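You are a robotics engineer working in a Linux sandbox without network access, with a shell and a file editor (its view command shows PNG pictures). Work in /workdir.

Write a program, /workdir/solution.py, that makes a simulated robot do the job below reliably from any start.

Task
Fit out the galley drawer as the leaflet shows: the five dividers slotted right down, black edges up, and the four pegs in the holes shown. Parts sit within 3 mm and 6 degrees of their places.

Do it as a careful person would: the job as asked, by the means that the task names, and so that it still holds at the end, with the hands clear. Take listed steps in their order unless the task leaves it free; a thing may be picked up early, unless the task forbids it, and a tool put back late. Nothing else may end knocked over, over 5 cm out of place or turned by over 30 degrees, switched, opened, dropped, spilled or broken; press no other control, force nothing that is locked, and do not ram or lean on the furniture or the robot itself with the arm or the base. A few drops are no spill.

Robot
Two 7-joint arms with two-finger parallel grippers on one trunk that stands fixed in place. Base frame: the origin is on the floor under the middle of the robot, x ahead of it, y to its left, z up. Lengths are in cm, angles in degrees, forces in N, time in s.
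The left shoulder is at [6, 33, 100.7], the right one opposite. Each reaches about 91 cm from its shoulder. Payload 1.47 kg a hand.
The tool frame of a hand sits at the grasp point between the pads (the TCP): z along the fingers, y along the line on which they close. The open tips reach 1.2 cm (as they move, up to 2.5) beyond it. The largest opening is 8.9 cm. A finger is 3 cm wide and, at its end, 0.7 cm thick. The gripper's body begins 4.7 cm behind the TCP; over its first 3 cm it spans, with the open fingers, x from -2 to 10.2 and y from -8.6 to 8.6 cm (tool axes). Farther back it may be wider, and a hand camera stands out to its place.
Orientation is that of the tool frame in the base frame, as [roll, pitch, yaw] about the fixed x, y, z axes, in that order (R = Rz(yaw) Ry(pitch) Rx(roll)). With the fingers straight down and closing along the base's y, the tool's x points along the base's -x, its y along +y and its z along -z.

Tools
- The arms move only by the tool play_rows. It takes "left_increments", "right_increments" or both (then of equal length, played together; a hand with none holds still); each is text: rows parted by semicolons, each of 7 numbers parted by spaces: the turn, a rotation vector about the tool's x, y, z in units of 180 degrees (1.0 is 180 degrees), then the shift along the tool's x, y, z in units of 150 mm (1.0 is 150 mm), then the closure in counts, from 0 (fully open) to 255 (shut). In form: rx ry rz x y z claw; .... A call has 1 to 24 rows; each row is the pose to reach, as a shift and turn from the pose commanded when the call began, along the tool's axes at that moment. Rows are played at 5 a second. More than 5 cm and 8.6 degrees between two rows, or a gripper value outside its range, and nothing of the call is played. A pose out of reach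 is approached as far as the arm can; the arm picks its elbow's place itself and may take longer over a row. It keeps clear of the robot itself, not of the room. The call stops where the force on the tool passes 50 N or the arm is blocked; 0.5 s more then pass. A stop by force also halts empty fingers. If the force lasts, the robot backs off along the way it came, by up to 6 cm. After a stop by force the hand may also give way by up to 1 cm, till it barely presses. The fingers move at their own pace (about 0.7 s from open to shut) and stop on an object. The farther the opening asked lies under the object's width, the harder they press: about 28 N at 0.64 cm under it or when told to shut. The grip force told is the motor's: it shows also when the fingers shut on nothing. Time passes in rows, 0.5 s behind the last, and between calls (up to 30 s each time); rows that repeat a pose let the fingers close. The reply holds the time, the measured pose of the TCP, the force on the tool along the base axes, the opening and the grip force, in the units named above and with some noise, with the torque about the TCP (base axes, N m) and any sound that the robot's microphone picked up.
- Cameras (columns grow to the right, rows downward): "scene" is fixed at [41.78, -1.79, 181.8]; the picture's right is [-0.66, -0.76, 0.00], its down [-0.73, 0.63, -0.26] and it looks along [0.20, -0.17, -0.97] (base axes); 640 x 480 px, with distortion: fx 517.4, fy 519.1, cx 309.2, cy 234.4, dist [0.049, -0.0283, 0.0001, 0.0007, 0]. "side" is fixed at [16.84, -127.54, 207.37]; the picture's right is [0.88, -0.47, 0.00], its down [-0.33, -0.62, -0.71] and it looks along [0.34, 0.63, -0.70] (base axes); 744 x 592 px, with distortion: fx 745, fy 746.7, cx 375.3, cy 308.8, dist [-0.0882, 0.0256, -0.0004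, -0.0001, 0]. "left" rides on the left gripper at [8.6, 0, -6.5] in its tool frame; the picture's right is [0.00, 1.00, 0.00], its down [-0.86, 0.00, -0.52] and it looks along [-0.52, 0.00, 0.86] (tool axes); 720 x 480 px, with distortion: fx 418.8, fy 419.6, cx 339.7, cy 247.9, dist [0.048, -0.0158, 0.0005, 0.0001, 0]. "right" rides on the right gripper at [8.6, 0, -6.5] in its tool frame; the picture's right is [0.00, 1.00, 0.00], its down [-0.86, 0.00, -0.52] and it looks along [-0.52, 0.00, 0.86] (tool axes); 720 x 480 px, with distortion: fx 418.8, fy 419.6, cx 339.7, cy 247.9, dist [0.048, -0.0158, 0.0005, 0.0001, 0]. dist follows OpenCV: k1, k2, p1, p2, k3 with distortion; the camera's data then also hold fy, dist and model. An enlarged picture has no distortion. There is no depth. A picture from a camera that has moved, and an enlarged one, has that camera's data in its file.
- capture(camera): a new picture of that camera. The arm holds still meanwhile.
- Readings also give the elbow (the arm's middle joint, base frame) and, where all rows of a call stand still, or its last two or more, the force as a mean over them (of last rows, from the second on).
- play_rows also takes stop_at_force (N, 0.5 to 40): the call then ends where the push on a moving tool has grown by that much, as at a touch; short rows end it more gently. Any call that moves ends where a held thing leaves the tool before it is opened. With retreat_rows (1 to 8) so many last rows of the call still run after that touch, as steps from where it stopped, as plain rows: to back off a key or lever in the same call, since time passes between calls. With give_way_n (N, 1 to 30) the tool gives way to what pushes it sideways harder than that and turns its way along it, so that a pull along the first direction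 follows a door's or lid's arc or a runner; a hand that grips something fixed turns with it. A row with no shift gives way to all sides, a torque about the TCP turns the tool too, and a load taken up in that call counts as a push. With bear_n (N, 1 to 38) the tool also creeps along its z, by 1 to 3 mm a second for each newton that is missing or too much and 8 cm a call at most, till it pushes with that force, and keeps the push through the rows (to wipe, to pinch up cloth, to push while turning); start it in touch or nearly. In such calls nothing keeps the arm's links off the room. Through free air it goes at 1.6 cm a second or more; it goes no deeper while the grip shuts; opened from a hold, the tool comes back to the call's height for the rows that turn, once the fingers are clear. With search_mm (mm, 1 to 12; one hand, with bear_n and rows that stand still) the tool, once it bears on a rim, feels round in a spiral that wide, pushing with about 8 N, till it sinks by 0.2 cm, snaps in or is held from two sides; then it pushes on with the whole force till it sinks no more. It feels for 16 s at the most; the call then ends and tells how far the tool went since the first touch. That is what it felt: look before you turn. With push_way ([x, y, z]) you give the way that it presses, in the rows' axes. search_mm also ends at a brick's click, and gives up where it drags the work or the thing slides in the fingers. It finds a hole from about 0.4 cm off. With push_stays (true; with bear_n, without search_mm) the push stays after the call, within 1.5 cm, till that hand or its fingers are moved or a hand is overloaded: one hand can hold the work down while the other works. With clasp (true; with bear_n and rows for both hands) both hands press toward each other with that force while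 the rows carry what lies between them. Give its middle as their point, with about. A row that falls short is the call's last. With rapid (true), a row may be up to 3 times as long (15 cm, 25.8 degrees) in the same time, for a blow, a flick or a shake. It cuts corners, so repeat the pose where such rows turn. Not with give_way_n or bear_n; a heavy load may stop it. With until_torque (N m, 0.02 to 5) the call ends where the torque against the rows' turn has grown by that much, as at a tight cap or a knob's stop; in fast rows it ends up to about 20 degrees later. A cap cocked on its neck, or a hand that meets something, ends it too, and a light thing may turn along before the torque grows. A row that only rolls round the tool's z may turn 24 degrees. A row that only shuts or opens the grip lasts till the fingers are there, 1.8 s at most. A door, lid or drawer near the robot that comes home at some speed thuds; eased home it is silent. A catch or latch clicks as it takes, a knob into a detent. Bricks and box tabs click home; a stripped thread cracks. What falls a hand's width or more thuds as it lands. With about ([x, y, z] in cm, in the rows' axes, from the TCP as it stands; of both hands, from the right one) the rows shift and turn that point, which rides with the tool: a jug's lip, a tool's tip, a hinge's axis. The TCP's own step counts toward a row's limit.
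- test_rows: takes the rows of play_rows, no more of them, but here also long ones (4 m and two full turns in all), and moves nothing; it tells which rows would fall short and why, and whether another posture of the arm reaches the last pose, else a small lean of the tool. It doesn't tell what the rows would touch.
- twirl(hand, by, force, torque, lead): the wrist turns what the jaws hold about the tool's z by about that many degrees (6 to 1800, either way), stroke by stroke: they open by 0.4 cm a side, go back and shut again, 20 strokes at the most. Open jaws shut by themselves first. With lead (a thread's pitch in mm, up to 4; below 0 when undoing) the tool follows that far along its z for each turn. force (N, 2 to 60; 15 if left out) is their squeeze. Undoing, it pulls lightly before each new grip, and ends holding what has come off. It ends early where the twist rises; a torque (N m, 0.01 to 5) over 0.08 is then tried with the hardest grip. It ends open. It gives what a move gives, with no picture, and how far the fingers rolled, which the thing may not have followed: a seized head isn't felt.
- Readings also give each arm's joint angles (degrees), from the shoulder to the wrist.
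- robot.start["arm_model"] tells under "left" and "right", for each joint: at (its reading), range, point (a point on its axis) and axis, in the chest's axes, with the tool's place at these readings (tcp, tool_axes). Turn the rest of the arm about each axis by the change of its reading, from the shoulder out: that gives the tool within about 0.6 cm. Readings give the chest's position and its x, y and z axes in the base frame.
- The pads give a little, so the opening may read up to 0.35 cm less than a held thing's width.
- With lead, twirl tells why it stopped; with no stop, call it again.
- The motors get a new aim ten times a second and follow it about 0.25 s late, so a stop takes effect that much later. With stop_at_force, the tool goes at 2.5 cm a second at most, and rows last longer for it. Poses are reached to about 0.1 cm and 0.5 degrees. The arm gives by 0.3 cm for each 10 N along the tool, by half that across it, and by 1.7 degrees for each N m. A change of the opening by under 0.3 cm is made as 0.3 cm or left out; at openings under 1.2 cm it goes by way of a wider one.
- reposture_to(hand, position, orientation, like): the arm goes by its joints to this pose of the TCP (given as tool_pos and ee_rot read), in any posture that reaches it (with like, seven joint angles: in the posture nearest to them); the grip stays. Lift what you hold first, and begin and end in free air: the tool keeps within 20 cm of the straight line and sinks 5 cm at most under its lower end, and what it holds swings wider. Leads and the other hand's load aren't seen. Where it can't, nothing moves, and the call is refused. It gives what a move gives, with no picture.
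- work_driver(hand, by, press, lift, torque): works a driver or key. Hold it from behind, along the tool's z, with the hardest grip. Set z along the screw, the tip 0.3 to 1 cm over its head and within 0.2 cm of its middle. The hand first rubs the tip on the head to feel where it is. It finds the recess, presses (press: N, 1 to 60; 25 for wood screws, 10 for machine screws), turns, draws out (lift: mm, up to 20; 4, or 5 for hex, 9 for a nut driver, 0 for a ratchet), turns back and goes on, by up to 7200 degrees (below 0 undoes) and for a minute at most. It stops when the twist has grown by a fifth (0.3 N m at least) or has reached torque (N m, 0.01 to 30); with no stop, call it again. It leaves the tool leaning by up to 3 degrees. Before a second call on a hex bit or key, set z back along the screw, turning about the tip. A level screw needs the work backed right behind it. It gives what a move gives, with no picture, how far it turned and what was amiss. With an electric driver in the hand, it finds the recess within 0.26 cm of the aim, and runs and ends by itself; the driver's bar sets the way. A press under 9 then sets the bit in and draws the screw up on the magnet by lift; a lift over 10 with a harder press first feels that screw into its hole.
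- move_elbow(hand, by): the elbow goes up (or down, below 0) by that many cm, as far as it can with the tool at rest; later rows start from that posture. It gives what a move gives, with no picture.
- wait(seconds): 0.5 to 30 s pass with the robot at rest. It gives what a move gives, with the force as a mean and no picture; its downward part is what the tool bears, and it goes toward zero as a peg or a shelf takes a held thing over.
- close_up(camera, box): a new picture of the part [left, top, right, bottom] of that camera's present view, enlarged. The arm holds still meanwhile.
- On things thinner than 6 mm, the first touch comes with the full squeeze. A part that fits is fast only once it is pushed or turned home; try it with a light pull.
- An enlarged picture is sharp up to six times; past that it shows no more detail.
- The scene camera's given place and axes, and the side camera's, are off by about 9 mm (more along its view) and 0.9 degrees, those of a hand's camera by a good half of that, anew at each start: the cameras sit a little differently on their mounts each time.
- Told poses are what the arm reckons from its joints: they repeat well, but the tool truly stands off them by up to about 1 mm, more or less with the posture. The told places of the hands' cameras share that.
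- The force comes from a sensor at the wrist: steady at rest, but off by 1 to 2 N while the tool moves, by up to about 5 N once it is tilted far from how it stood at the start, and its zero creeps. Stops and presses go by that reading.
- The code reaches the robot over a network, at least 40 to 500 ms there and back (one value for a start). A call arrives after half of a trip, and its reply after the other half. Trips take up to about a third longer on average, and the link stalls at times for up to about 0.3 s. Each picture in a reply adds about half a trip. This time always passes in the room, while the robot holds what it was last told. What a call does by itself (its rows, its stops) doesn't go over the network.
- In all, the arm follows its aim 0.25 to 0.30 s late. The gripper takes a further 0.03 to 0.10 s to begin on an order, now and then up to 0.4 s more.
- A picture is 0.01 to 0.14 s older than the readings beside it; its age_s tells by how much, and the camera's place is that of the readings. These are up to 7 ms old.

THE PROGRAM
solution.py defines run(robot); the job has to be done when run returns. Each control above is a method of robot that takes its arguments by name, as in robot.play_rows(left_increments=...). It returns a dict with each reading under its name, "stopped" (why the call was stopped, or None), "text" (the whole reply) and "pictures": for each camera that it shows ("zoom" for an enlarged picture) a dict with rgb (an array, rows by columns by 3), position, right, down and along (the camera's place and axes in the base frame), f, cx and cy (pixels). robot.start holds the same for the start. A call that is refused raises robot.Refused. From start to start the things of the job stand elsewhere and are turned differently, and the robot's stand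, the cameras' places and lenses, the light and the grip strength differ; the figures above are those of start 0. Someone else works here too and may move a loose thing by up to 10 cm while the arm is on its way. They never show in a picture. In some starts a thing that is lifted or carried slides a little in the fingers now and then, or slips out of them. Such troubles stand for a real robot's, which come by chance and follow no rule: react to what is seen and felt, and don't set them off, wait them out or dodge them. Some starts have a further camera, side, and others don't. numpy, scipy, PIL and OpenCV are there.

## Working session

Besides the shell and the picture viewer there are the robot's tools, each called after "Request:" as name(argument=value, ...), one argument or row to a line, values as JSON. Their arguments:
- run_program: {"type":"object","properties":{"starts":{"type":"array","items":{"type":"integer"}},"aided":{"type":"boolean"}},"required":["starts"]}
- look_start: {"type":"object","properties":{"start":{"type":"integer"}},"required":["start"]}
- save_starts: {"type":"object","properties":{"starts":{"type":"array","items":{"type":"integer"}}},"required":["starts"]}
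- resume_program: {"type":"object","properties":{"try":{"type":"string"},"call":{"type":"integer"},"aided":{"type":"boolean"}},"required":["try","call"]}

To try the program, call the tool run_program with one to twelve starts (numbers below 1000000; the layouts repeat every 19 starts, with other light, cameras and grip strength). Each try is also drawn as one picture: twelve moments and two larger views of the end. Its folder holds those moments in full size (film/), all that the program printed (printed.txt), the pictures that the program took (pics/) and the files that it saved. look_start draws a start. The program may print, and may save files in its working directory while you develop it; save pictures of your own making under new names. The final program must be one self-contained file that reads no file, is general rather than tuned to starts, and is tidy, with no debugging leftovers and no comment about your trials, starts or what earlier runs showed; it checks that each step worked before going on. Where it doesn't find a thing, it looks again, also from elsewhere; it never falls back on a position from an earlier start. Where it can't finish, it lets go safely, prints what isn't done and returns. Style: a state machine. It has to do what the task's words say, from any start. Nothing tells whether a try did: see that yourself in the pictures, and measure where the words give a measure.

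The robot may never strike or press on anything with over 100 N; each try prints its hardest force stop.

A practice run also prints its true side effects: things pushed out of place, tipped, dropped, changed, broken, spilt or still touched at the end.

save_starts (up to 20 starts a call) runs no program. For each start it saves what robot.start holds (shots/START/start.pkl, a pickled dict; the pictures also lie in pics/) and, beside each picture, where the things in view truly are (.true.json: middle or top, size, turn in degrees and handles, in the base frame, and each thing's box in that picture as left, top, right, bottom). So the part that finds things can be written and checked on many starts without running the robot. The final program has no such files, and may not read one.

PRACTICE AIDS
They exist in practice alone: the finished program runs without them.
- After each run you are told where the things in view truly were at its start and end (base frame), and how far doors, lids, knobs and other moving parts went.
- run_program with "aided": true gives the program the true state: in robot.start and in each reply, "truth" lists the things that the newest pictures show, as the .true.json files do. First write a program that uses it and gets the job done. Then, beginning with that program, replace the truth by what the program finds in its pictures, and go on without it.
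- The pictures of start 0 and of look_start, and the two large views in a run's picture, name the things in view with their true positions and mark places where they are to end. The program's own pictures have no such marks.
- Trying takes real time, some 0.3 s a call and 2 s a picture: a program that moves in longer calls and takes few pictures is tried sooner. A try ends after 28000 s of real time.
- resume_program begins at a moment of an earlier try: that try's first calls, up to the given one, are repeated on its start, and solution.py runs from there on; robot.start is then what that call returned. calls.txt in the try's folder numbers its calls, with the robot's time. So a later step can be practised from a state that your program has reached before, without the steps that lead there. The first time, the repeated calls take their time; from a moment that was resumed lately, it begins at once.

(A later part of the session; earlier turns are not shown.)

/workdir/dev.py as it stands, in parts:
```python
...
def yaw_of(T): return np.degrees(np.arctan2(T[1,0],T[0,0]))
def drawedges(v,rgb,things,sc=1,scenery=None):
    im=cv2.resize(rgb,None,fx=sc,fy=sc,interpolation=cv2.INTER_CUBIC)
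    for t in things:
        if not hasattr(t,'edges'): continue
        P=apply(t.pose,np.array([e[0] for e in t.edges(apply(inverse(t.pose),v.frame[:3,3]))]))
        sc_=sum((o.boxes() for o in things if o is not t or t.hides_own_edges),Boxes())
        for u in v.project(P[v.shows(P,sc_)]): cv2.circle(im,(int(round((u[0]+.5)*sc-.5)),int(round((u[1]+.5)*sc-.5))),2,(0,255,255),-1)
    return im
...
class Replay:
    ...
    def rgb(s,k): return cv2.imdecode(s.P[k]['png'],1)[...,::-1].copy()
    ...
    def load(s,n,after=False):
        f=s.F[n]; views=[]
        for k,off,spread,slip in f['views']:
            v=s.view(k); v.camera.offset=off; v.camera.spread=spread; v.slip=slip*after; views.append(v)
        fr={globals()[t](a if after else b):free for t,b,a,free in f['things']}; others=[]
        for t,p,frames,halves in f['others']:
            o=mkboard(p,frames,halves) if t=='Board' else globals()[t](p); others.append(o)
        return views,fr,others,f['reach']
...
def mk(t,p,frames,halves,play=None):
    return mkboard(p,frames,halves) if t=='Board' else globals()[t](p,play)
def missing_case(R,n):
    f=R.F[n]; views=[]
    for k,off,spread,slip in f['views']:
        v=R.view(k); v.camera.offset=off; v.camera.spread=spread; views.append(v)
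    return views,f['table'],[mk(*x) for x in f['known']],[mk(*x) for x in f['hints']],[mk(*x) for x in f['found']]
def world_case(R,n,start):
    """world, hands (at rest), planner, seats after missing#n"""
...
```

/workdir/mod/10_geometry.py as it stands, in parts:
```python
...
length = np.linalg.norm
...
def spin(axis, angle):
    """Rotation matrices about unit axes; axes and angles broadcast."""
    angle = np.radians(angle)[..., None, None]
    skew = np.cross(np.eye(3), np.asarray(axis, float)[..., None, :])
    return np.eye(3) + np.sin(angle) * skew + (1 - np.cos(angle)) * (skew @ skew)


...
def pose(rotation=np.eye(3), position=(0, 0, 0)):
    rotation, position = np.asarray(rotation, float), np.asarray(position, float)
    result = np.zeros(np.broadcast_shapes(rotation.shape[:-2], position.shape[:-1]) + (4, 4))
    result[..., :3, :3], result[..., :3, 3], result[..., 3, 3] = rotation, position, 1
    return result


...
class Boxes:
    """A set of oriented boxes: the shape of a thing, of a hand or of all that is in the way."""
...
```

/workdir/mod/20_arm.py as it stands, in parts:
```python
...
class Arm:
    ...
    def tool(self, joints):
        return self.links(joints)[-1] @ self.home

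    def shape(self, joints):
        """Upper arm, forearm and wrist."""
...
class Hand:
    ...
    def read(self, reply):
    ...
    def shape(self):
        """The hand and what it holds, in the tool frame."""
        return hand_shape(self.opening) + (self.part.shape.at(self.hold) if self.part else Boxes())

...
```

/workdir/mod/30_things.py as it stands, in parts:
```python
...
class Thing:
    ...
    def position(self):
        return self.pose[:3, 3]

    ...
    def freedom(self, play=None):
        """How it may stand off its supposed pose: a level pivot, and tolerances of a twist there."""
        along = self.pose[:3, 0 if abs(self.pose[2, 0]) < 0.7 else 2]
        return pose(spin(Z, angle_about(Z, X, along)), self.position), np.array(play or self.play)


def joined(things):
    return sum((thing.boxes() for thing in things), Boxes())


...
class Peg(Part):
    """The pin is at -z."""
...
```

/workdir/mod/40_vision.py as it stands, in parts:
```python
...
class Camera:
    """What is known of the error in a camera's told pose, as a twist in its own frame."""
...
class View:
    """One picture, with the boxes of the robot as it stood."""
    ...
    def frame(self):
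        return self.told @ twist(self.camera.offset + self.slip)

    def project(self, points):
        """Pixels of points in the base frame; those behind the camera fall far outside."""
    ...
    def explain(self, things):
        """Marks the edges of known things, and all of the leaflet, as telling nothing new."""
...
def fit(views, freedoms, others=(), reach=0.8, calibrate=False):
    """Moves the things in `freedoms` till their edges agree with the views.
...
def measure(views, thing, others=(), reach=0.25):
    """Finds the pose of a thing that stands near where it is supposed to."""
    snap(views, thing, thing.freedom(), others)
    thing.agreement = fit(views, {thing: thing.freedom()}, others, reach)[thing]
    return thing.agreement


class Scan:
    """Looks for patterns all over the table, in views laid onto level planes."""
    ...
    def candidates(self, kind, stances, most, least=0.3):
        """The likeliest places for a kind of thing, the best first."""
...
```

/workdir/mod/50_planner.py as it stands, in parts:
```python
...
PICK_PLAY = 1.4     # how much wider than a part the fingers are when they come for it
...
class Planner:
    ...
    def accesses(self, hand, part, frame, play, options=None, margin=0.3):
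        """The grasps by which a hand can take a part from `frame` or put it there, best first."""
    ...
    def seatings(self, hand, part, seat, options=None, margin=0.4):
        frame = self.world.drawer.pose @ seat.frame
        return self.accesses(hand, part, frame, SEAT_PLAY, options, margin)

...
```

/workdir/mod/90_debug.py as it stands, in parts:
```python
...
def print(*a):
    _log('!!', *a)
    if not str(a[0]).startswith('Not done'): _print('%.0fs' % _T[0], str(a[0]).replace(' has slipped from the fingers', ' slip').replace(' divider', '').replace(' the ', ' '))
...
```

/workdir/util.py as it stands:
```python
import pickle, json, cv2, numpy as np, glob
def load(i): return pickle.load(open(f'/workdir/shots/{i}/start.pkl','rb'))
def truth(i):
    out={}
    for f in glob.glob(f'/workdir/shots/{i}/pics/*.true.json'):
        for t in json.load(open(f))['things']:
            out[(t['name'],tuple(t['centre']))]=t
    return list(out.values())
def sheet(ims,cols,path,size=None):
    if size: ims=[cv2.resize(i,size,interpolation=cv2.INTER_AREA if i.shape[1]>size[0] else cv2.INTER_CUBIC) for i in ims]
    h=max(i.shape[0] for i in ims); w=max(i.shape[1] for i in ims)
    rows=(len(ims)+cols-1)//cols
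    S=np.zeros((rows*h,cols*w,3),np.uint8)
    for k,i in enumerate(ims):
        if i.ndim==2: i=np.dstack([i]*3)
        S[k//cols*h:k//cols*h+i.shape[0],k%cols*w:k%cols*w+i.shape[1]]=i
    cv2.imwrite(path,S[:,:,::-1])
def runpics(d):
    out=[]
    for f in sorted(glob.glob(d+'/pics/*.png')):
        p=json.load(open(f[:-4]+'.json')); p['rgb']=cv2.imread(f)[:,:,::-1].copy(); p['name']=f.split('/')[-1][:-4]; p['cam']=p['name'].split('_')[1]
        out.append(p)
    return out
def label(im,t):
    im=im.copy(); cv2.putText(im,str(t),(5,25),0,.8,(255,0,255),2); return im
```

Request:
run_program(
  starts=[20,21,22,23,24,25,26,27,28,30,31,32],
)

```text
start 20: the program ran to its end; ended at 1003 s after 526 calls; force stops 0; side effects: none; picture: runs/018_start20/film.png
truly, at the start (base frame, cm): galley drawer middle [71.5, 12.1, 77.9], turned -90.0 degrees; cross divider middle [73.5, 47.4, 76.9], turned -12.0 degrees; cross divider middle [72.5, 42.5, 76.9], turned -12.0 degrees; cross divider middle [71.4, 37.7, 76.9], turned -12.0 degrees; comb divider middle [72.0, -13.0, 76.9], turned 0.0 degrees; comb divider middle [72.0, -18.0, 76.9], turned 0.0 degrees; bowl peg middle [56.3, -18.9, 77.5], turned -137.0 degrees; bowl peg middle [70.1, -33.2, 77.5], turned -102.0 degrees; bowl peg middle [66.0, -31.8, 77.5], turned -90.0 degrees; bowl peg middle [88.8, -24.5, 77.5], turned 8.0 degrees; parts board middle [72.0, -18.5, 74.9], turned -90.0 degrees
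truly, at the end (base frame, cm): galley drawer middle [70.1, 12.1, 77.9], turned -91.0 degrees; cross divider middle [71.2, 14.1, 78.1], turned -1.0 degrees; cross divider middle [71.0, 8.1, 78.1], turned -1.0 degrees; cross divider middle [70.9, 2.1, 78.1], turned -1.0 degrees; comb divider middle [74.6, 5.6, 78.1], turned -91.0 degrees; comb divider middle [67.4, 5.8, 78.1], turned -91.0 degrees; bowl peg middle [75.4, 25.5, 78.1], turned -12.0 degrees; bowl peg middle [67.4, 25.7, 78.1], turned -12.0 degrees; bowl peg middle [75.3, 18.5, 78.1], turned -16.0 degrees; bowl peg middle [67.3, 18.7, 78.1], turned 99.0 degrees
END t=1002 cpu=140 setbacks=0 open=0

start 21: the program ran to its end; ended at 973 s after 571 calls; force stops 0; side effects: none; picture: runs/018_start21/film.png
truly, at the start (base frame, cm): galley drawer middle [72.3, 9.8, 77.9], turned -87.0 degrees; cross divider middle [66.6, 47.6, 76.9], turned 5.0 degrees; cross divider middle [67.1, 42.6, 76.9], turned 5.0 degrees; cross divider middle [67.5, 37.7, 76.9], turned 5.0 degrees; comb divider middle [72.0, -13.0, 76.9], turned 0.0 degrees; comb divider middle [72.0, -18.0, 76.9], turned 0.0 degrees; bowl peg middle [60.6, -30.1, 77.5], turned -108.0 degrees; bowl peg middle [72.1, -33.0, 77.5], turned -38.0 degrees; bowl peg middle [75.0, -24.3, 78.3], turned -90.0 degrees; bowl peg middle [88.3, -25.1, 75.0], turned -92.0 degrees
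truly, at the end (base frame, cm): galley drawer middle [71.1, 9.9, 77.9], turned -88.0 degrees; cross divider middle [72.2, 11.9, 78.1], turned 2.0 degrees; cross divider middle [72.4, 6.0, 78.1], turned 2.0 degrees; cross divider middle [72.6, -0.1, 78.1], turned 2.0 degrees; comb divider middle [68.8, 3.4, 78.1], turned -88.0 degrees; comb divider middle [76.0, 3.7, 78.1], turned -88.0 degrees; bowl peg middle [75.7, 23.6, 78.1], turned 30.0 degrees; bowl peg middle [76.0, 16.6, 78.1], turned 25.0 degrees; bowl peg middle [67.7, 23.3, 78.1], turned 3.0 degrees; bowl peg middle [68.0, 16.3, 78.1], turned -62.0 degrees; parts board middle [67.1, 42.6, 74.9], turned -85.0 degrees
END t=973 cpu=145 setbacks=0 open=0

start 22: the program ran to its end; ended at 734 s after 462 calls; force stops 0; side effects: none; picture: runs/018_start22/film.png
truly, at the start (base frame, cm): galley drawer middle [72.9, 5.8, 77.9], turned -93.0 degrees; cross divider middle [75.2, 42.6, 76.9], turned 13.0 degrees; cross divider middle [76.3, 37.7, 76.9], turned 13.0 degrees; cross divider middle [77.4, 32.8, 76.9], turned 13.0 degrees; comb divider middle [73.8, -17.4, 76.9], turned 2.0 degrees; comb divider middle [74.0, -22.4, 76.9], turned 2.0 degrees; bowl peg middle [60.6, -38.7, 77.5], turned 99.0 degrees; bowl peg middle [68.7, -34.6, 77.5], turned 67.0 degrees; bowl peg middle [76.1, -35.3, 77.5], turned -95.0 degrees; bowl peg middle [80.1, -40.6, 77.5], turned 25.0 degrees; parts board middle [74.0, -22.9, 74.9], turned -88.0 degrees
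truly, at the end (base frame, cm): galley drawer middle [71.5, 6.1, 77.9], turned -92.0 degrees; cross divider middle [72.1, -3.9, 78.1], turned -3.0 degrees; cross divider middle [72.4, 2.0, 78.1], turned -3.0 degrees; cross divider middle [72.7, 8.0, 78.1], turned -3.0 degrees; comb divider middle [68.7, -0.2, 78.1], turned -93.0 degrees; comb divider middle [75.9, -0.5, 78.1], turned -93.0 degrees; bowl peg middle [77.0, 19.4, 78.1], turned 173.0 degrees; bowl peg middle [76.7, 12.4, 78.1], turned 139.0 degrees; bowl peg middle [69.1, 19.7, 78.1], turned -7.0 degrees; bowl peg middle [68.8, 12.7, 78.1], turned 113.0 degrees
END t=734 cpu=129 setbacks=0 open=0

start 23: the program ran to its end; ended at 907 s after 557 calls; force stops 0; side effects: none; picture: runs/018_start23/film.png
truly, at the start (base frame, cm): galley drawer middle [68.6, 6.2, 77.9], turned -84.0 degrees; cross divider middle [74.4, 40.7, 76.9], turned -3.0 degrees; cross divider middle [74.1, 35.7, 76.9], turned -3.0 degrees; cross divider middle [73.9, 30.7, 76.9], turned -3.0 degrees; comb divider middle [72.0, -18.0, 76.9], turned 0.0 degrees; comb divider middle [72.0, -23.0, 76.9], turned 0.0 degrees; bowl peg middle [69.4, -43.1, 77.5], turned 146.0 degrees; bowl peg middle [55.8, -24.0, 77.5], turned -137.0 degrees; bowl peg middle [88.9, -27.2, 77.5], turned 24.0 degrees; bowl peg middle [80.6, -39.8, 77.5], turned -65.0 degrees; parts board middle [72.0, -23.5, 74.9], turned -90.0 degrees
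truly, at the end (base frame, cm): galley drawer middle [67.2, 5.8, 77.9], turned -84.0 degrees; cross divider middle [68.0, 8.0, 78.1], turned 6.0 degrees; cross divider middle [68.7, 2.0, 78.1], turned 6.0 degrees; cross divider middle [69.3, -4.0, 78.1], turned 6.0 degrees; comb divider middle [65.4, -0.8, 78.1], turned -84.0 degrees; comb divider middle [72.5, 0.0, 78.1], turned -84.0 degrees; bowl peg middle [71.5, 12.9, 78.1], turned -111.0 degrees; bowl peg middle [70.8, 19.8, 78.1], turned -54.0 degrees; bowl peg middle [63.6, 12.0, 78.1], turned 126.0 degrees; bowl peg middle [62.8, 19.0, 78.1], turned 37.0 degrees
560s carry: peg slip
END t=907 cpu=167 setbacks=1 open=0

start 24: the program ran to its end; ended at 3002 s after 1432 calls; force stops 0; side effects: none; picture: runs/018_start24/film.png
truly, at the start (base frame, cm): galley drawer middle [73.1, 10.7, 77.9], turned -84.0 degrees; cross divider middle [74.7, 44.2, 76.9], turned -1.0 degrees; cross divider middle [74.7, 39.2, 76.9], turned -1.0 degrees; cross divider middle [74.6, 34.2, 76.9], turned -1.0 degrees; comb divider middle [72.0, -13.0, 76.9], turned 0.0 degrees; comb divider middle [72.0, -18.0, 76.9], turned 0.0 degrees; bowl peg middle [56.5, -15.6, 77.5], turned 46.0 degrees; bowl peg middle [65.2, -30.9, 75.0], turned -179.0 degrees; bowl peg middle [69.9, -30.9, 77.5], turned -139.0 degrees; bowl peg middle [90.7, -24.6, 77.5], turned -167.0 degrees; parts board middle [72.0, -18.5, 74.9], turned -90.0 degrees
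truly, at the end (base frame, cm): galley drawer middle [65.5, 10.8, 77.9], turned -84.0 degrees; cross divider middle [66.3, 12.9, 78.1], turned 6.0 degrees; cross divider middle [67.0, 7.0, 78.1], turned 6.0 degrees; cross divider middle [67.6, 0.9, 78.1], turned 6.0 degrees; comb divider middle [72.1, -19.1, 78.9], turned 30.0 degrees; comb divider middle [72.1, -16.2, 76.1], turned 0.0 degrees; bowl peg middle [56.5, -15.6, 77.5], turned 46.0 degrees; bowl peg middle [65.2, -30.9, 75.0], turned -179.0 degrees; bowl peg middle [69.9, -30.9, 77.5], turned -139.0 degrees; bowl peg middle [90.7, -24.6, 77.5], turned -167.0 degrees; parts board middle [72.0, -18.7, 74.9], turned -90.0 degrees
609s set_down: comb had to be put down
930s set_down: comb had to be put down
1112s set_down: comb had to be put down
1434s set_down: comb had to be put down
1758s set_down: comb had to be put down
2081s set_down: comb had to be put down
2403s set_down: comb had to be put down
2735s set_down: comb had to be put down
^^^^^
                 orientation=angles.tolist(), like=joints.tolist())
                 ^^^^^^^^^^^^^^^^^^^^^^^^^^^^^^^^^^^^^^^^^^^^^^^^^^
  File "solution.py", line 2258, in _c1
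    try: r = _c0(self, control, **k)
             ~~~^^^^^^^^^^^^^^^^^^^^
  File "solution.py", line 2247, in g
    r = f(self, *a, **k); after(self, r, *a, **k); return r
                          ~~~~~^^^^^^^^^^^^^^^^^^
  File "solution.py", line 2251, in _cmd
    if _T[0] > _LIMIT[0]: raise RuntimeError('dev time limit')
                          ^^^^^^^^^^^^^^^^^^^^^^^^^^^^^^^^^^^^
RuntimeError: dev time limit

END t=3002 cpu=7240 setbacks=8 open=6

start 25: the program ran to its end; ended at 905 s after 553 calls; force stops 0; side effects: none; picture: runs/018_start25/film.png
truly, at the start (base frame, cm): galley drawer middle [70.6, 10.3, 77.9], turned -84.0 degrees; cross divider middle [74.2, 48.1, 76.9], turned -15.0 degrees; cross divider middle [72.9, 43.3, 76.9], turned -15.0 degrees; cross divider middle [71.6, 38.4, 76.9], turned -15.0 degrees; comb divider middle [72.0, -13.0, 76.9], turned 0.0 degrees; comb divider middle [72.0, -18.0, 76.9], turned 0.0 degrees; bowl peg middle [56.2, -26.3, 77.5], turned 4.0 degrees; bowl peg middle [65.6, -33.6, 77.5], turned -154.0 degrees; bowl peg middle [86.3, -32.0, 77.5], turned -63.0 degrees; bowl peg middle [91.9, -17.9, 77.5], turned -143.0 degrees; parts board middle [72.0, -18.5, 74.9], turned -90.0 degrees
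truly, at the end (base frame, cm): galley drawer middle [69.1, 10.4, 77.9], turned -85.0 degrees; cross divider middle [70.0, 12.5, 78.1], turned 5.0 degrees; cross divider middle [70.6, 6.6, 78.1], turned 5.0 degrees; cross divider middle [71.1, 0.6, 78.1], turned 5.0 degrees; comb divider middle [67.2, 3.9, 78.1], turned -85.0 degrees; comb divider middle [74.3, 4.5, 78.1], turned -85.0 degrees; bowl peg middle [72.9, 24.4, 78.1], turned 148.0 degrees; bowl peg middle [73.6, 17.4, 78.1], turned -88.0 degrees; bowl peg middle [64.9, 23.6, 78.1], turned 33.0 degrees; bowl peg middle [65.6, 16.7, 78.1], turned -47.0 degrees
END t=905 cpu=141 setbacks=0 open=0

start 26: the program ran to its end; ended at 1371 s after 833 calls; force stops 0; side effects: none; picture: runs/018_start26/film.png
truly, at the start (base frame, cm): galley drawer middle [67.9, 11.0, 77.9], turned -88.0 degrees; cross divider middle [75.9, 48.5, 76.9], turned -28.0 degrees; cross divider middle [73.6, 44.1, 76.9], turned -28.0 degrees; cross divider middle [71.2, 39.7, 76.9], turned -28.0 degrees; comb divider middle [72.0, -13.0, 76.9], turned 0.0 degrees; comb divider middle [72.0, -18.0, 76.9], turned 0.0 degrees; bowl peg middle [57.5, -25.0, 77.5], turned 13.0 degrees; bowl peg middle [66.9, -31.4, 77.5], turned -54.0 degrees; bowl peg middle [83.3, -34.8, 77.5], turned 134.0 degrees; bowl peg middle [79.3, -29.0, 77.5], turned 4.0 degrees
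truly, at the end (base frame, cm): galley drawer middle [66.3, 10.8, 77.9], turned -88.0 degrees; cross divider middle [67.3, 12.8, 78.1], turned 2.0 degrees; cross divider middle [67.6, 6.9, 78.1], turned 2.0 degrees; cross divider middle [67.8, 0.8, 78.1], turned 2.0 degrees; comb divider middle [64.1, 4.4, 78.1], turned -88.0 degrees; comb divider middle [71.3, 4.6, 78.1], turned -88.0 degrees; bowl peg middle [70.8, 24.5, 78.1], turned 86.0 degrees; bowl peg middle [71.1, 17.5, 78.1], turned -99.0 degrees; bowl peg middle [63.1, 17.1, 78.1], turned 123.0 degrees; bowl peg middle [62.8, 24.1, 78.1], turned 105.0 degrees
598s pick: peg slip
728s pick: peg slip
851s carry: peg slip
END t=1370 cpu=376 setbacks=3 open=0

start 27: the program ran to its end; ended at 925 s after 539 calls; force stops 0; side effects: none; picture: runs/018_start27/film.png
truly, at the start (base frame, cm): galley drawer middle [70.9, -0.4, 77.9], turned -87.0 degrees; cross divider middle [75.0, 38.4, 76.9], turned -3.0 degrees; cross divider middle [74.8, 33.4, 76.9], turned -3.0 degrees; cross divider middle [74.6, 28.5, 76.9], turned -3.0 degrees; comb divider middle [72.0, -23.0, 76.9], turned 0.0 degrees; comb divider middle [72.0, -28.0, 76.9], turned 0.0 degrees; bowl peg middle [56.3, -26.0, 77.5], turned -164.0 degrees; bowl peg middle [65.7, -40.3, 77.5], turned -49.0 degrees; bowl peg middle [75.1, -39.9, 77.5], turned 96.0 degrees; bowl peg middle [92.6, -31.4, 77.5], turned -63.0 degrees
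truly, at the end (base frame, cm): galley drawer middle [69.5, -0.6, 77.9], turned -88.0 degrees; cross divider middle [70.5, 1.4, 78.1], turned 2.0 degrees; cross divider middle [70.9, -10.6, 78.1], turned 2.0 degrees; cross divider middle [70.7, -4.6, 78.1], turned 2.0 degrees; comb divider middle [67.2, -7.1, 78.1], turned -88.0 degrees; comb divider middle [74.3, -6.8, 78.1], turned -88.0 degrees; bowl peg middle [74.0, 13.1, 78.1], turned -87.0 degrees; bowl peg middle [74.3, 6.1, 78.1], turned 11.0 degrees; bowl peg middle [66.1, 12.8, 78.1], turned -171.0 degrees; bowl peg middle [66.3, 5.8, 78.1], turned 30.0 degrees
END t=924 cpu=135 setbacks=0 open=0

start 28: the program ran to its end; ended at 731 s after 471 calls; force stops 0; side effects: none; picture: runs/018_start28/film.png
truly, at the start (base frame, cm): galley drawer middle [67.8, -2.7, 77.9], turned -91.0 degrees; cross divider middle [70.3, 33.3, 76.9], turned 16.0 degrees; cross divider middle [71.7, 28.5, 76.9], turned 16.0 degrees; cross divider middle [73.0, 23.7, 76.9], turned 16.0 degrees; comb divider middle [69.8, -29.5, 76.9], turned -9.0 degrees; comb divider middle [69.0, -34.5, 76.9], turned -9.0 degrees; bowl peg middle [77.3, -50.9, 77.5], turned 48.0 degrees; bowl peg middle [65.1, -40.2, 78.3], turned -99.0 degrees; bowl peg middle [69.5, -47.9, 75.0], turned 171.0 degrees; bowl peg middle [85.1, -29.8, 77.5], turned 46.0 degrees; parts board middle [68.9, -35.0, 74.9], turned -99.0 degrees; parts board middle [71.7, 28.5, 74.9], turned -74.0 degrees
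truly, at the end (base frame, cm): galley drawer middle [67.8, -2.7, 77.9], turned -91.0 degrees; cross divider middle [68.7, -12.7, 78.1], turned -1.0 degrees; cross divider middle [68.8, -6.7, 78.1], turned -1.0 degrees; cross divider middle [68.9, -0.7, 78.1], turned -1.0 degrees; comb divider middle [65.2, -9.0, 78.1], turned -91.0 degrees; comb divider middle [72.4, -9.2, 78.1], turned -91.0 degrees; bowl peg middle [72.9, 3.8, 78.1], turned 122.0 degrees; bowl peg middle [73.0, 10.7, 78.1], turned -25.0 degrees; bowl peg middle [64.9, 3.8, 78.1], turned -49.0 degrees; bowl peg middle [65.0, 10.9, 78.1], turned 136.0 degrees; parts board middle [68.9, -35.0, 74.9], turned -99.0 degrees
END t=731 cpu=130 setbacks=0 open=0

start 30: the program ran to its end; ended at 840 s after 468 calls; force stops 0; side effects: none; picture: runs/018_start30/film.png
truly, at the start (base frame, cm): galley drawer middle [73.2, -5.2, 77.9], turned -87.0 degrees; cross divider middle [70.4, 32.5, 76.9], turned 2.0 degrees; cross divider middle [70.6, 27.5, 76.9], turned 2.0 degrees; cross divider middle [70.8, 22.5, 76.9], turned 2.0 degrees; comb divider middle [72.0, -28.0, 76.9], turned 0.0 degrees; comb divider middle [72.0, -33.0, 76.9], turned 0.0 degrees; bowl peg middle [55.4, -34.6, 77.5], turned 95.0 degrees; bowl peg middle [71.1, -44.8, 77.5], turned -168.0 degrees; bowl peg middle [76.2, -48.3, 77.5], turned -99.0 degrees; bowl peg middle [89.3, -34.6, 77.5], turned 107.0 degrees
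truly, at the end (base frame, cm): galley drawer middle [71.8, -5.2, 77.9], turned -86.0 degrees; cross divider middle [73.5, -15.1, 78.1], turned 3.0 degrees; cross divider middle [72.8, -3.1, 78.1], turned 4.0 degrees; cross divider middle [73.1, -9.1, 78.1], turned 4.0 degrees; comb divider middle [69.7, -11.6, 78.1], turned -87.0 degrees; comb divider middle [76.9, -11.3, 78.1], turned -87.0 degrees; bowl peg middle [76.0, 8.6, 78.1], turned -171.0 degrees; bowl peg middle [76.4, 1.7, 78.1], turned -89.0 degrees; bowl peg middle [68.0, 8.1, 78.1], turned 13.0 degrees; bowl peg middle [68.4, 1.1, 78.1], turned -162.0 degrees
END t=839 cpu=127 setbacks=0 open=0

start 31: the program ran to its end; ended at 2073 s after 1040 calls; force stops 0; side effects: none; picture: runs/018_start31/film.png
truly, at the start (base frame, cm): galley drawer middle [73.5, 10.6, 77.9], turned -95.0 degrees; cross divider middle [75.8, 48.2, 76.9], turned -14.0 degrees; cross divider middle [74.6, 43.3, 76.9], turned -14.0 degrees; cross divider middle [73.3, 38.5, 76.9], turned -14.0 degrees; comb divider middle [72.0, -13.0, 76.9], turned 0.0 degrees; comb divider middle [72.0, -18.0, 76.9], turned 0.0 degrees; bowl peg middle [60.2, -37.2, 77.5], turned 104.0 degrees; bowl peg middle [55.4, -22.6, 77.5], turned -126.0 degrees; bowl peg middle [71.1, -37.2, 77.5], turned -95.0 degrees; bowl peg middle [88.2, -29.4, 77.5], turned -141.0 degrees
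truly, at the end (base frame, cm): galley drawer middle [65.7, 10.6, 77.9], turned -96.0 degrees; cross divider middle [66.9, 12.5, 78.1], turned -6.0 degrees; cross divider middle [66.3, 6.5, 78.1], turned -6.0 degrees; cross divider middle [65.7, 0.6, 78.1], turned -6.0 degrees; comb divider middle [62.5, 4.6, 78.1], turned -96.0 degrees; comb divider middle [69.7, 3.8, 78.1], turned -96.0 degrees; bowl peg middle [61.1, -36.1, 77.5], turned 132.0 degrees; bowl peg middle [74.6, 43.4, 76.8], turned -120.0 degrees; bowl peg middle [71.1, -37.2, 77.5], turned -95.0 degrees; bowl peg middle [88.2, -29.4, 77.5], turned -141.0 degrees
707s carry: peg slip
851s set_down: peg had to be put down
998s set_down: peg had to be put down
1146s set_down: peg had to be put down
1298s set_down: peg had to be put down
1456s set_down: peg had to be put down
1608s set_down: peg had to be put down
1758s set_down: peg had to be put down
1916s set_down: peg had to be put down
2068s set_down: peg had to be put down
END t=2072 cpu=402 setbacks=10 open=4

start 32: the program ran to its end; ended at 834 s after 472 calls; force stops 0; side effects: none; picture: runs/018_start32/film.png
truly, at the start (base frame, cm): galley drawer middle [70.9, 1.0, 77.9], turned -81.0 degrees; cross divider middle [72.4, 39.7, 76.9], turned -20.0 degrees; cross divider middle [70.7, 35.0, 76.9], turned -20.0 degrees; cross divider middle [69.0, 30.3, 76.9], turned -20.0 degrees; comb divider middle [72.0, -23.0, 76.9], turned 0.0 degrees; comb divider middle [72.0, -28.0, 76.9], turned 0.0 degrees; bowl peg middle [60.3, -41.3, 77.5], turned -133.0 degrees; bowl peg middle [58.0, -36.2, 77.5], turned 133.0 degrees; bowl peg middle [68.9, -38.3, 77.5], turned -10.0 degrees; bowl peg middle [88.0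, -39.7, 77.5], turned 148.0 degrees; parts board middle [72.0, -28.5, 74.9], turned -90.0 degrees; parts board middle [70.7, 35.0, 74.9], turned -110.0 degrees
truly, at the end (base frame, cm): galley drawer middle [69.5, 0.8, 77.9], turned -82.0 degrees; cross divider middle [70.3, 2.9, 78.1], turned 8.0 degrees; cross divider middle [71.1, -3.0, 78.1], turned 8.0 degrees; cross divider middle [72.0, -9.0, 78.1], turned 8.0 degrees; comb divider middle [68.0, -5.9, 78.1], turned -82.0 degrees; comb divider middle [75.0, -4.8, 78.1], turned -82.0 degrees; bowl peg middle [73.5, 8.0, 78.1], turned -51.0 degrees; bowl peg middle [72.5, 14.9, 78.1], turned -113.0 degrees; bowl peg middle [64.5, 13.7, 78.1], turned 88.0 degrees; bowl peg middle [65.6, 6.8, 78.1], turned -114.0 degrees; parts board middle [70.7, 35.0, 74.9], turned -110.0 degrees
END t=833 cpu=132 setbacks=0 open=0
```

```bash
cd /workdir; G='STATE (pick|hand_over|set_down|move|insert|carry)|missing|!!' ./st 18 24 100 1450 | cut -c1-210; echo; ./st 18 31 500 1200 | cut -c1-210
```

```text
 124.6 missing#4 45s v18-22 com[72.1 -13. 76.8] t0 270/291/4 com[72.1 -18. 76.8] t0 270/309/4 cro[74.8 44.3 76.8] t0 214/226/3 cro[74.8 39.2 76.8] t0 208/226/3 cro[74.7 34.2 76.8] t0 188/226/3 
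 176.6 missing#7 89s v18-28 com[72.1 -13. 76.8] t0 315/322/8 com[72.1 -18.1 76.7] t1 302/309/7 cro[74.8 44.3 76.8] t0 189/202/5 cro[74.8 39.2 76.8] t1 161/173/4 cro[74.7 34.2 76.8] t0 166/188/4 
 243.5 missing#10 171s v18-36 com[72.1 -13.1 76.8] t1 611/636/15 com[72.1 -18.1 76.8] t1 587/600/13 cro[74.6 34.2 76.8] t1 518/572/10 cro[74.7 39.2 76.8] t1 370/410/10 cro[74.8 44.3 76.8] t0 287/310/8 
 315.6 missing#13 283s v18-44 com[72.1 -18.1 76.8] t1 943/963/20 com[72.1 -13.1 76.8] t1 885/925/23 cro[74.6 34.2 76.8] t0 518/573/10 cro[74.7 39.2 76.8] t1 370/410/10 cro[74.8 44.2 76.8] t0 291/317/8 
 315.6 STATE move_drawer left None cost 3.5 tool [-5. -12.15 6.49] [0. -0. -1.] W2.7 [74.2 10.8 74.] t0
 376.8 STATE pick left cross at (10, 0) cost 1.7 tool [-0.39 0. 2.56] [0.31 -0. -0.95] W0.6 [74.6 34.2 76.8] t0
 400.6 STATE carry
 404.9 STATE insert
 440.3 STATE pick left cross at (4, 0) cost 1.7 tool [0.39 0. 2.56] [-0.31 -0. -0.95] W0.6 [74.7 39.2 76.8] t1
 462.6 STATE carry
 465.4 STATE insert
 515.5 STATE pick left cross at (-2, 0) cost 1.6 tool [0.39 0. 2.56] [-0.31 -0. -0.95] W0.6 [74.8 44.2 76.8] t0
 533.3 STATE carry
 536.4 STATE insert
 542.4 STATE carry
 547.8 STATE insert
 579.4 STATE pick right comb at (6.38, 3.6) cost 21.0 tool [-0.39 0. 2.56] [0.31 -0. -0.95] W0.6 [72.1 -18.1 76.8] t1
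 596.7 STATE carry
 596.7 STATE hand_over
 596.7 STATE set_down
 609.0 !! set_down: the comb had to be put down
 679.6 missing#38 121s v94-108 com[72.1 -18.8 78.1] t1 658/679/13 com[72.1 -13.2 76.8] t1 566/573/13 
 731.3 missing#41 184s v94-114 com[72.1 -18.8 78.1] t1 814/838/16 com[72.1 -13.2 76.8] t1 729/746/18 
 800.5 missing#44 279s v94-122 com[72.1 -18.8 78.1] t2 1081/1141/21 com[72.1 -13.2 76.8] t1 1027/1054/24 
 872.9 missing#47 378s v94-130 com[72.1 -18.8 78.1] t2 1510/1585/29 com[72.1 -13.2 76.8] t1 1340/1375/32 
 872.9 STATE pick right comb at (6.38, 3.6) cost 20.7 tool [-0.39 0. 2.56] [0.31 -0. -0.95] W0.6 [72.1 -18.8 78.1] t2
 919.4 STATE carry
 919.4 STATE hand_over
 919.4 STATE set_down
 929.5 !! set_down: the comb had to be put down
 997.1 missing#51 178s v134-148 com[72.1 -13.2 76.7] t1 591/600/14 com[72.3 -18.8 78.1] t1 739/779/13
1050.2 missing#54 128s v134-154 com[72.3 -18.8 78.1] t1 880/926/16 com[72.1 -13.2 76.8] t1 730/745/18 peg[65.3 -30.9 75.] t89 566/940/12
1050.2 STATE pick right comb at (6.38, 3.6) cost 20.7 tool [-0.39 0. 2.56] [0.31 -0. -0.95] W0.6 [72.3 -18.8 78.1] t1
1099.8 STATE carry
1099.8 STATE hand_over
1099.8 STATE set_down
1111.8 !! set_down: the comb had to be put down
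1183.6 missing#58 131s v158-172 com[72.1 -19. 78.1] t1 674/706/13 com[72.1 -13.2 76.8] t2 604/614/14 
1234.0 missing#61 201s v158-178 com[72.1 -19. 78.1] t1 828/865/16 com[72.1 -13.2 76.8] t1 739/759/18 
1304.2 missing#64 285s v158-186 com[72.1 -19. 78.1] t2 1113/1189/21 com[72.1 -13.2 76.8] t1 1003/1032/24 
1375.0 missing#67 390s v158-194 com[72.1 -19. 78.1] t2 1568/1652/29 com[72.1 -13.2 76.8] t2 1302/1336/32 
1375.0 STATE pick right comb at (6.38, 3.6) cost 20.7 tool [-0.39 0. 2.56] [0.31 -0. -0.95] W0.6 [72.1 -19. 78.1] t2
1421.4 STATE carry
1421.4 STATE hand_over
1421.4 STATE set_down
1433.6 !! set_down: the comb had to be put down

 510.1 STATE insert
 555.2 STATE pick right comb at (6.38, -3.6) cost 4.2 tool [0. 0. 2.68] [0. -0. -1.] W0.6 [71.9 -13. 76.8] t1
 583.4 STATE insert
 598.0 STATE insert
 639.9 STATE pick left peg at (-13.5, 4) cost 2.9 tool [-0.48 0. 3.72] [0.34 -0. -0.94] W2.0 [55.4 -22.5 77.6] t0
 668.9 STATE insert
 706.8 !! carry: the peg has slipped from the fingers
 786.9 missing#50 21s v118-132 peg[71.6 19.4 76.8] t91 846/945/13 
 786.9 STATE pick left peg at (-13.5, 4) cost 23.1 tool [-2.18 0. 0.16] [0.97 -0. 0.26] W2.0 GRAZE [71.6 19.4 76.8] t91
 833.9 STATE hand_over
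 833.9 STATE set_down
 850.8 !! set_down: the peg had to be put down
 934.5 missing#54 22s v136-150 peg[74.3 43.4 76.9] t90 585/652/12 
 934.5 STATE pick right peg at (-13.5, 4) cost 20.4 tool [-1.08 0. 2.41] [0.77 -0. -0.64] W2.0 [60.1 -37.2 77.4] t0
 984.8 STATE hand_over
 984.8 STATE set_down
 998.0 !! set_down: the peg had to be put down
1082.7 missing#58 24s v154-168 peg[74.4 43.4 77.] t89 193/214/4
1082.7 STATE pick right peg at (-13.5, 4) cost 20.4 tool [-1.08 0. 2.41] [0.77 -0. -0.64] W2.0 [61.1 -36. 77.4] t0
1132.8 STATE hand_over
1132.8 STATE set_down
1146.4 !! set_down: the peg had to be put down
```

```bash
cd /workdir && cat > tmp/v4.py <<'E'
exec(open('/workdir/dev.py').read())
import time
R=Replay(18,24); w,hands,pl,seats=world_case(R,38,24)
print(w.drawer.pose, [(b.kind.name,b.position) for b in w.boards], w.leaflet.pose)
for p in w.parts: print(p.name,p.position,yaw_of(p.pose),p.seat)
part=[p for p in w.parts if type(p) is Comb and abs(p.position[1]+13.2)<1][0]
for seat in seats[:2]:
  for n,h in hands.items():
    pk=pl.accesses(h,part,part.pose,PICK_PLAY,None,.2); ps=pl.seatings(h,part,seat); print(seat,n,len(pk),len(ps),len(pl.seatings(h,part,seat,margin=.2)),[round(x.cost,1) for x in ps[:5]], [(x.grasp.tool[:3,3].round(1),x.grasp.tool[:3,2].round(1),x.grasp.tool[1,1]) for x in ps[:4]])
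E
python tmp/v4.py; grep -E "STATE (pick|move)" runs/0{14,17}_start5/log.txt 2>/dev/null| head; ls runs | tr '\n' ' '
```

```text
[[ 0.11  0.99 -0.   66.58]
 [-0.99  0.11  0.   10.88]
 [ 0.    0.    1.   73.96]
 [ 0.    0.    0.    1.  ]] [('cross divider', array([74.7 , 39.24, 73.96])), ('comb divider', array([ 72.12, -15.68,  73.96]))] [[ 0.99  0.12  0.   95.41]
 [-0.12  0.99 -0.    8.52]
 [-0.    0.    1.   73.96]
 [ 0.    0.    0.    1.  ]]
cross divider [67.68  0.94 78.06] 6.301605038541546 cross divider at (10, 0) in the drawer
cross divider [67.02  6.9  78.06] 6.301605038541546 cross divider at (4, 0) in the drawer
cross divider [66.36 12.86 78.06] 6.301605038541546 cross divider at (-2, 0) in the drawer
comb divider [ 72.13 -18.76  78.12] 0.2910185134445532 None
comb divider [ 72.11 -13.18  76.78] 0.17535941930347063 None
peg [ 70.08 -31.03  77.3 ] 0.04188695924087107 None
peg [ 90.96 -24.74  77.34] -0.034085862708009 None
peg [ 56.52 -15.71  77.37] 0.043692804751548124 None
comb divider at (6.38, 3.6) in the drawer left 19 9 13 [np.float64(3.0), np.float64(3.5), np.float64(3.6), np.float64(3.7), np.float64(4.1)] [(array([-4.8,  0. ,  2.7]), array([ 0., -0., -1.]), np.float64(-1.0)), (array([-6. ,  0. ,  2.7]), array([ 0., -0., -1.]), np.float64(-1.0)), (array([-4.8,  0. ,  2.7]), array([ 0., -0., -1.]), np.float64(1.0)), (array([0. , 0. , 2.7]), array([ 0., -0., -1.]), np.float64(-1.0))]
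comb divider at (6.38, 3.6) in the drawer right 63 0 4 [] []
comb divider at (6.38, -3.6) in the drawer left 19 15 23 [np.float64(1.6), np.float64(1.6), np.float64(2.4), np.float64(2.4), np.float64(2.4)] [(array([0. , 0. , 2.7]), array([ 0., -0., -1.]), np.float64(-1.0)), (array([1.2, 0. , 2.7]), array([ 0., -0., -1.]), np.float64(-1.0)), (array([0. , 0. , 2.7]), array([ 0., -0., -1.]), np.float64(1.0)), (array([-4.8,  0. ,  2.7]), array([ 0., -0., -1.]), np.float64(-1.0))]
comb divider at (6.38, -3.6) in the drawer right 63 10 18 [np.float64(2.1), np.float64(2.2), np.float64(2.7), np.float64(2.8), np.float64(3.3)] [(array([1.2, 0. , 2.7]), array([ 0., -0., -1.]), np.float64(1.0)), (array([0. , 0. , 2.7]), array([ 0., -0., -1.]), np.float64(1.0)), (array([1.2, 0. , 2.7]), array([ 0., -0., -1.]), np.float64(-1.0)), (array([0. , 0. , 2.7]), array([ 0., -0., -1.]), np.float64(-1.0))]
002_start4 003_start1 003_start10 003_start15 003_start18 003_start2 003_start5 003_start7 003_start9 004_start9 005_start9 006_start9 007_start16 008_start1 008_start16 009_start1 009_start16 010_start0 010_start10 010_start11 010_start12 010_start2 010_start3 010_start4 010_start5 010_start6 010_start7 010_start8 010_start9 011_start0 011_start3 011_start5 011_start9 012_start5 013_start1 013_start10 013_start11 013_start13 013_start14 013_start2 013_start4 013_start6 013_start7 013_start8 014_start0 014_start10 014_start4 014_start7 015_start0 016_start0 017_start1 017_start2 017_start3 017_start5 017_start7 017_start9 018_start20 018_start21 018_start22 018_start23 018_start24 018_start25 018_start26 018_start27 018_start28 018_start30 018_start31 018_start32 
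```

```bash
cd /workdir && cat > tmp/v5.py <<'E'
exec(open('/workdir/dev.py').read())
R=Replay(18,24); views,table,known,hints,found=missing_case(R,7)
for v in views: v.slip=np.zeros(6)
things=known+found
ims=[]
for ax in (90,-90):
    t=Peg(pose(spin(Z,-179+90+ax+90)@spin(Y,90),(65.2,-30.9,75)),Peg.stances[1].play)
    t=Peg(pose(spin(Z,1+ax)@spin(Y,90),(65.2,-30.9,75)),Peg.stances[1].play)
    a=measure(views,t,things); print(ax,a,t.position,t.pose[:3,2],[ (v.index,v.camera.name,*fit([v],{t:t.freedom([.001]*6)},things,.1)[t][:2]) for v in views])
    if ax==90: best=t;ba=a
    elif a.share>ba.share: best=t
for v in views:
    u=v.project(np.array([[66,-31,76]]))[0]
    if (u>0).all() and (u<v.size).all():
        im=drawedges(v,R.rgb(v.index),[best],4); r=int(4*v.focal[0]*7/length(v.frame[:3,3]-(66,-31,76))); u=(u*4).astype(int)+1000
        im=cv2.copyMakeBorder(im,1000,1000,1000,1000,0)[u[1]-r:u[1]+r,u[0]-r:u[0]+r]; ims.append(label(cv2.resize(im,(400,400),interpolation=cv2.INTER_AREA),'%d %s'%(v.index,v.camera.name)))
sheet(ims,4,'tmp/o.png')
for v in views: v.explain(things)
sc=Scan(views,table,joined(things)); print([(c.position,c.pose[:3,2]) for c in sc.candidates(Peg,Peg.stances,8)])
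E
python tmp/v5.py 2>&1 | sed 's/np.int64//g'
```

```text
90 Agreement(count=(205), expected=(454), views=(2)) [ 65.34 -31.13  74.99] [-0.05  1.    0.  ] [(18, 'scene', (31), (74)), (19, 'side', (22), (55)), (20, 'left', (0), (0)), (21, 'right', (38), (78)), (22, 'right', (42), (78)), (23, 'right', (41), (76)), (24, 'right', (12), (22)), (25, 'right', (0), (0)), (26, 'left', (21), (71)), (27, 'left', (0), (0)), (28, 'left', (0), (0))]
-90 Agreement(count=(244), expected=(456), views=(4)) [ 65.31 -30.87  75.01] [ 0.01 -1.    0.01] [(18, 'scene', (34), (74)), (19, 'side', (23), (55)), (20, 'left', (0), (0)), (21, 'right', (50), (78)), (22, 'right', (45), (78)), (23, 'right', (43), (74)), (24, 'right', (13), (23)), (25, 'right', (0), (0)), (26, 'left', (36), (74)), (27, 'left', (0), (0)), (28, 'left', (0), (0))]
[(array([76.3 , 29.4 , 74.96]), array([0.98, 0.17, 0.  ])), (array([69.4 , -9.6 , 76.66]), array([1., 0., 0.])), (array([ 71.5 , -11.7 ,  78.06]), array([0., 0., 1.])), (array([74.8 , -9.6 , 76.66]), array([-1.,  0.,  0.])), (array([63.1 , 29.1 , 78.06]), array([0., 0., 1.])), (array([77.5 , -9.9 , 78.06]), array([0., 0., 1.])), (array([ 69.4 , -11.7 ,  78.06]), array([0., 0., 1.])), (array([ 65.8 , -30.  ,  74.96]), array([-0.17,  0.98,  0.  ]))]
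```

View /workdir/tmp/o.png

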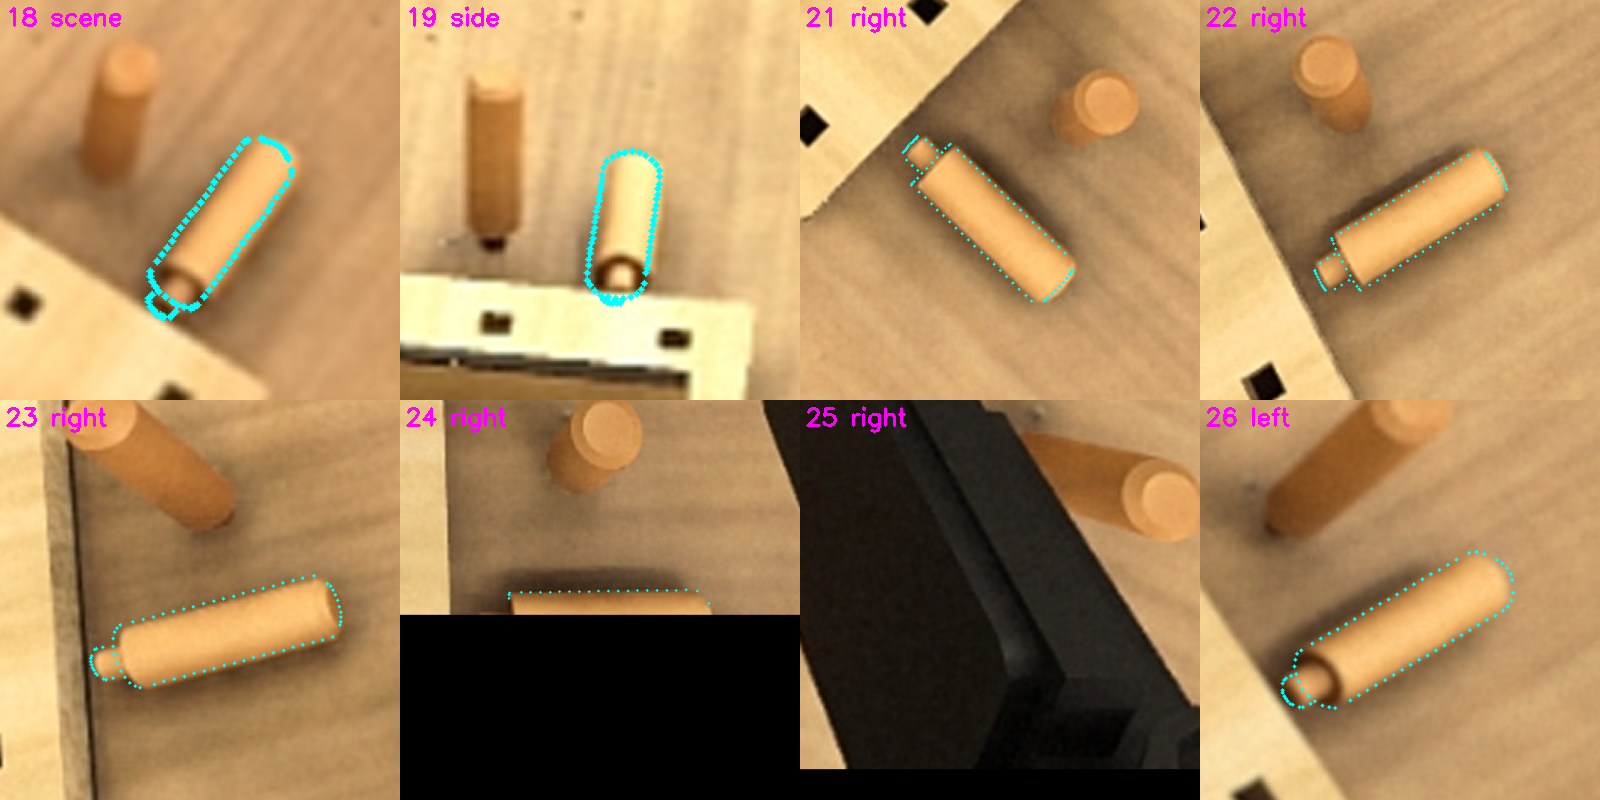

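```bash
cd /workdir && cat > tmp/v6.py <<'E'
exec(open('/workdir/dev.py').read())
cases=[]
for run,starts in ((17,(1,2,3,7,9)),(18,(20,21,22,23,24,25,26,27,28,30,31,32))):
    for st in starts:
        R=Replay(run,st); ns=[n for n,f in enumerate(R.F) if 'found' in f]
        views,table,known,hints,found=missing_case(R,ns[0])
        if st==24: found.append(Peg(pose(spin(Z,-89)@spin(Y,90),(65.31,-30.87,75.0)),Peg.stances[1].play))
        cases.append((run,st,[(R.rgb(v.index),R.P[v.index],v.camera.offset,v.camera.spread) for v in views],table,[(type(t).__name__,t.pose,t.shape.frames,t.shape.halves,t.play) for t in known+found]))
pickle.dump(cases,open('tmp/pegcases.pkl','wb'))
E
python tmp/v6.py; cat > tmp/v7.py <<'E'
exec(open('/workdir/dev.py').read())
cases=pickle.load(open('tmp/pegcases.pkl','rb'))
V=[(1.2,0),(0.9,0.3),(0.6,0.55),(0.6,0.4),(0.3,0.8),(0,1)]
res=[]
for run,st,pv,table,things in cases:
    views=[]
    for rgb,p,off,spread in pv:
        c=Camera(p['cam']); c.offset,c.spread=off,spread; views.append(View(c,dict(p,rgb=rgb),Boxes(*p['shape'])))
    row=[]
    for a,b in V:
        for v,(rgb,*_) in zip(views,pv):
            f=rgb.astype(np.float32); v.channels['rust']=(f[...,0]-a*f[...,1]-b*f[...,2])/128; v.slip=np.zeros(6)
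        T=[mk(*x) for x in things]; pegs=[t for t in T if type(t) is Peg]
        row.append([measure(views,t,T).share for t in pegs])
    row=np.array(row); res.append(row); print(run,st,row.min(1),row.mean(1),flush=True)
r=np.concatenate(res,1); print(r.mean(1),np.sort(r,1)[:,:5].mean(1))
E
python tmp/v7.py
```

```text
17 1 [0.76 0.84 0.9  0.87 0.92 0.88] [0.81 0.87 0.95 0.92 0.96 0.9 ]
17 2 [0.77 0.86 0.84 0.62 0.75 0.51] [0.9  0.94 0.95 0.86 0.93 0.8 ]
17 3 [0.67 0.77 0.85 0.88 0.88 0.88] [0.86 0.9  0.94 0.9  0.93 0.89]
17 7 [0.7  0.84 0.88 0.74 0.86 0.62] [0.83 0.89 0.91 0.84 0.9  0.8 ]
17 9 [0.81 0.84 0.83 0.76 0.79 0.68] [0.91 0.94 0.92 0.83 0.91 0.78]
18 20 [0.82 0.86 0.88 0.77 0.88 0.7 ] [0.88 0.93 0.93 0.83 0.91 0.79]
18 21 [0.72 0.78 0.76 0.63 0.68 0.58] [0.87 0.91 0.92 0.82 0.9  0.78]
18 22 [0.75 0.84 0.92 0.92 0.95 0.88] [0.89 0.93 0.96 0.95 0.97 0.94]
18 23 [0.82 0.87 0.93 0.73 0.9  0.62] [0.9  0.93 0.96 0.83 0.94 0.75]
18 24 [0.52 0.59 0.78 0.77 0.82 0.61] [0.82 0.86 0.91 0.82 0.89 0.77]
18 25 [0.82 0.9  0.92 0.69 0.87 0.61] [0.89 0.93 0.95 0.78 0.9  0.69]
18 26 [0.83 0.92 0.91 0.86 0.9  0.84] [0.9  0.94 0.96 0.91 0.95 0.88]
18 27 [0.72 0.85 0.94 0.76 0.84 0.73] [0.85 0.92 0.95 0.88 0.93 0.82]
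18 28 [0.81 0.84 0.84 0.76 0.82 0.74] [0.89 0.91 0.91 0.83 0.9  0.79]
18 30 [0.83 0.89 0.92 0.84 0.88 0.81] [0.89 0.93 0.94 0.86 0.92 0.85]
18 31 [0.89 0.93 0.98 0.9  0.98 0.88] [0.91 0.94 0.98 0.93 0.98 0.91]
18 32 [0.78 0.82 0.83 0.74 0.86 0.67] [0.87 0.9  0.89 0.79 0.88 0.76]
[0.87 0.92 0.94 0.86 0.92 0.82] [0.67 0.76 0.81 0.68 0.77 0.59]
```

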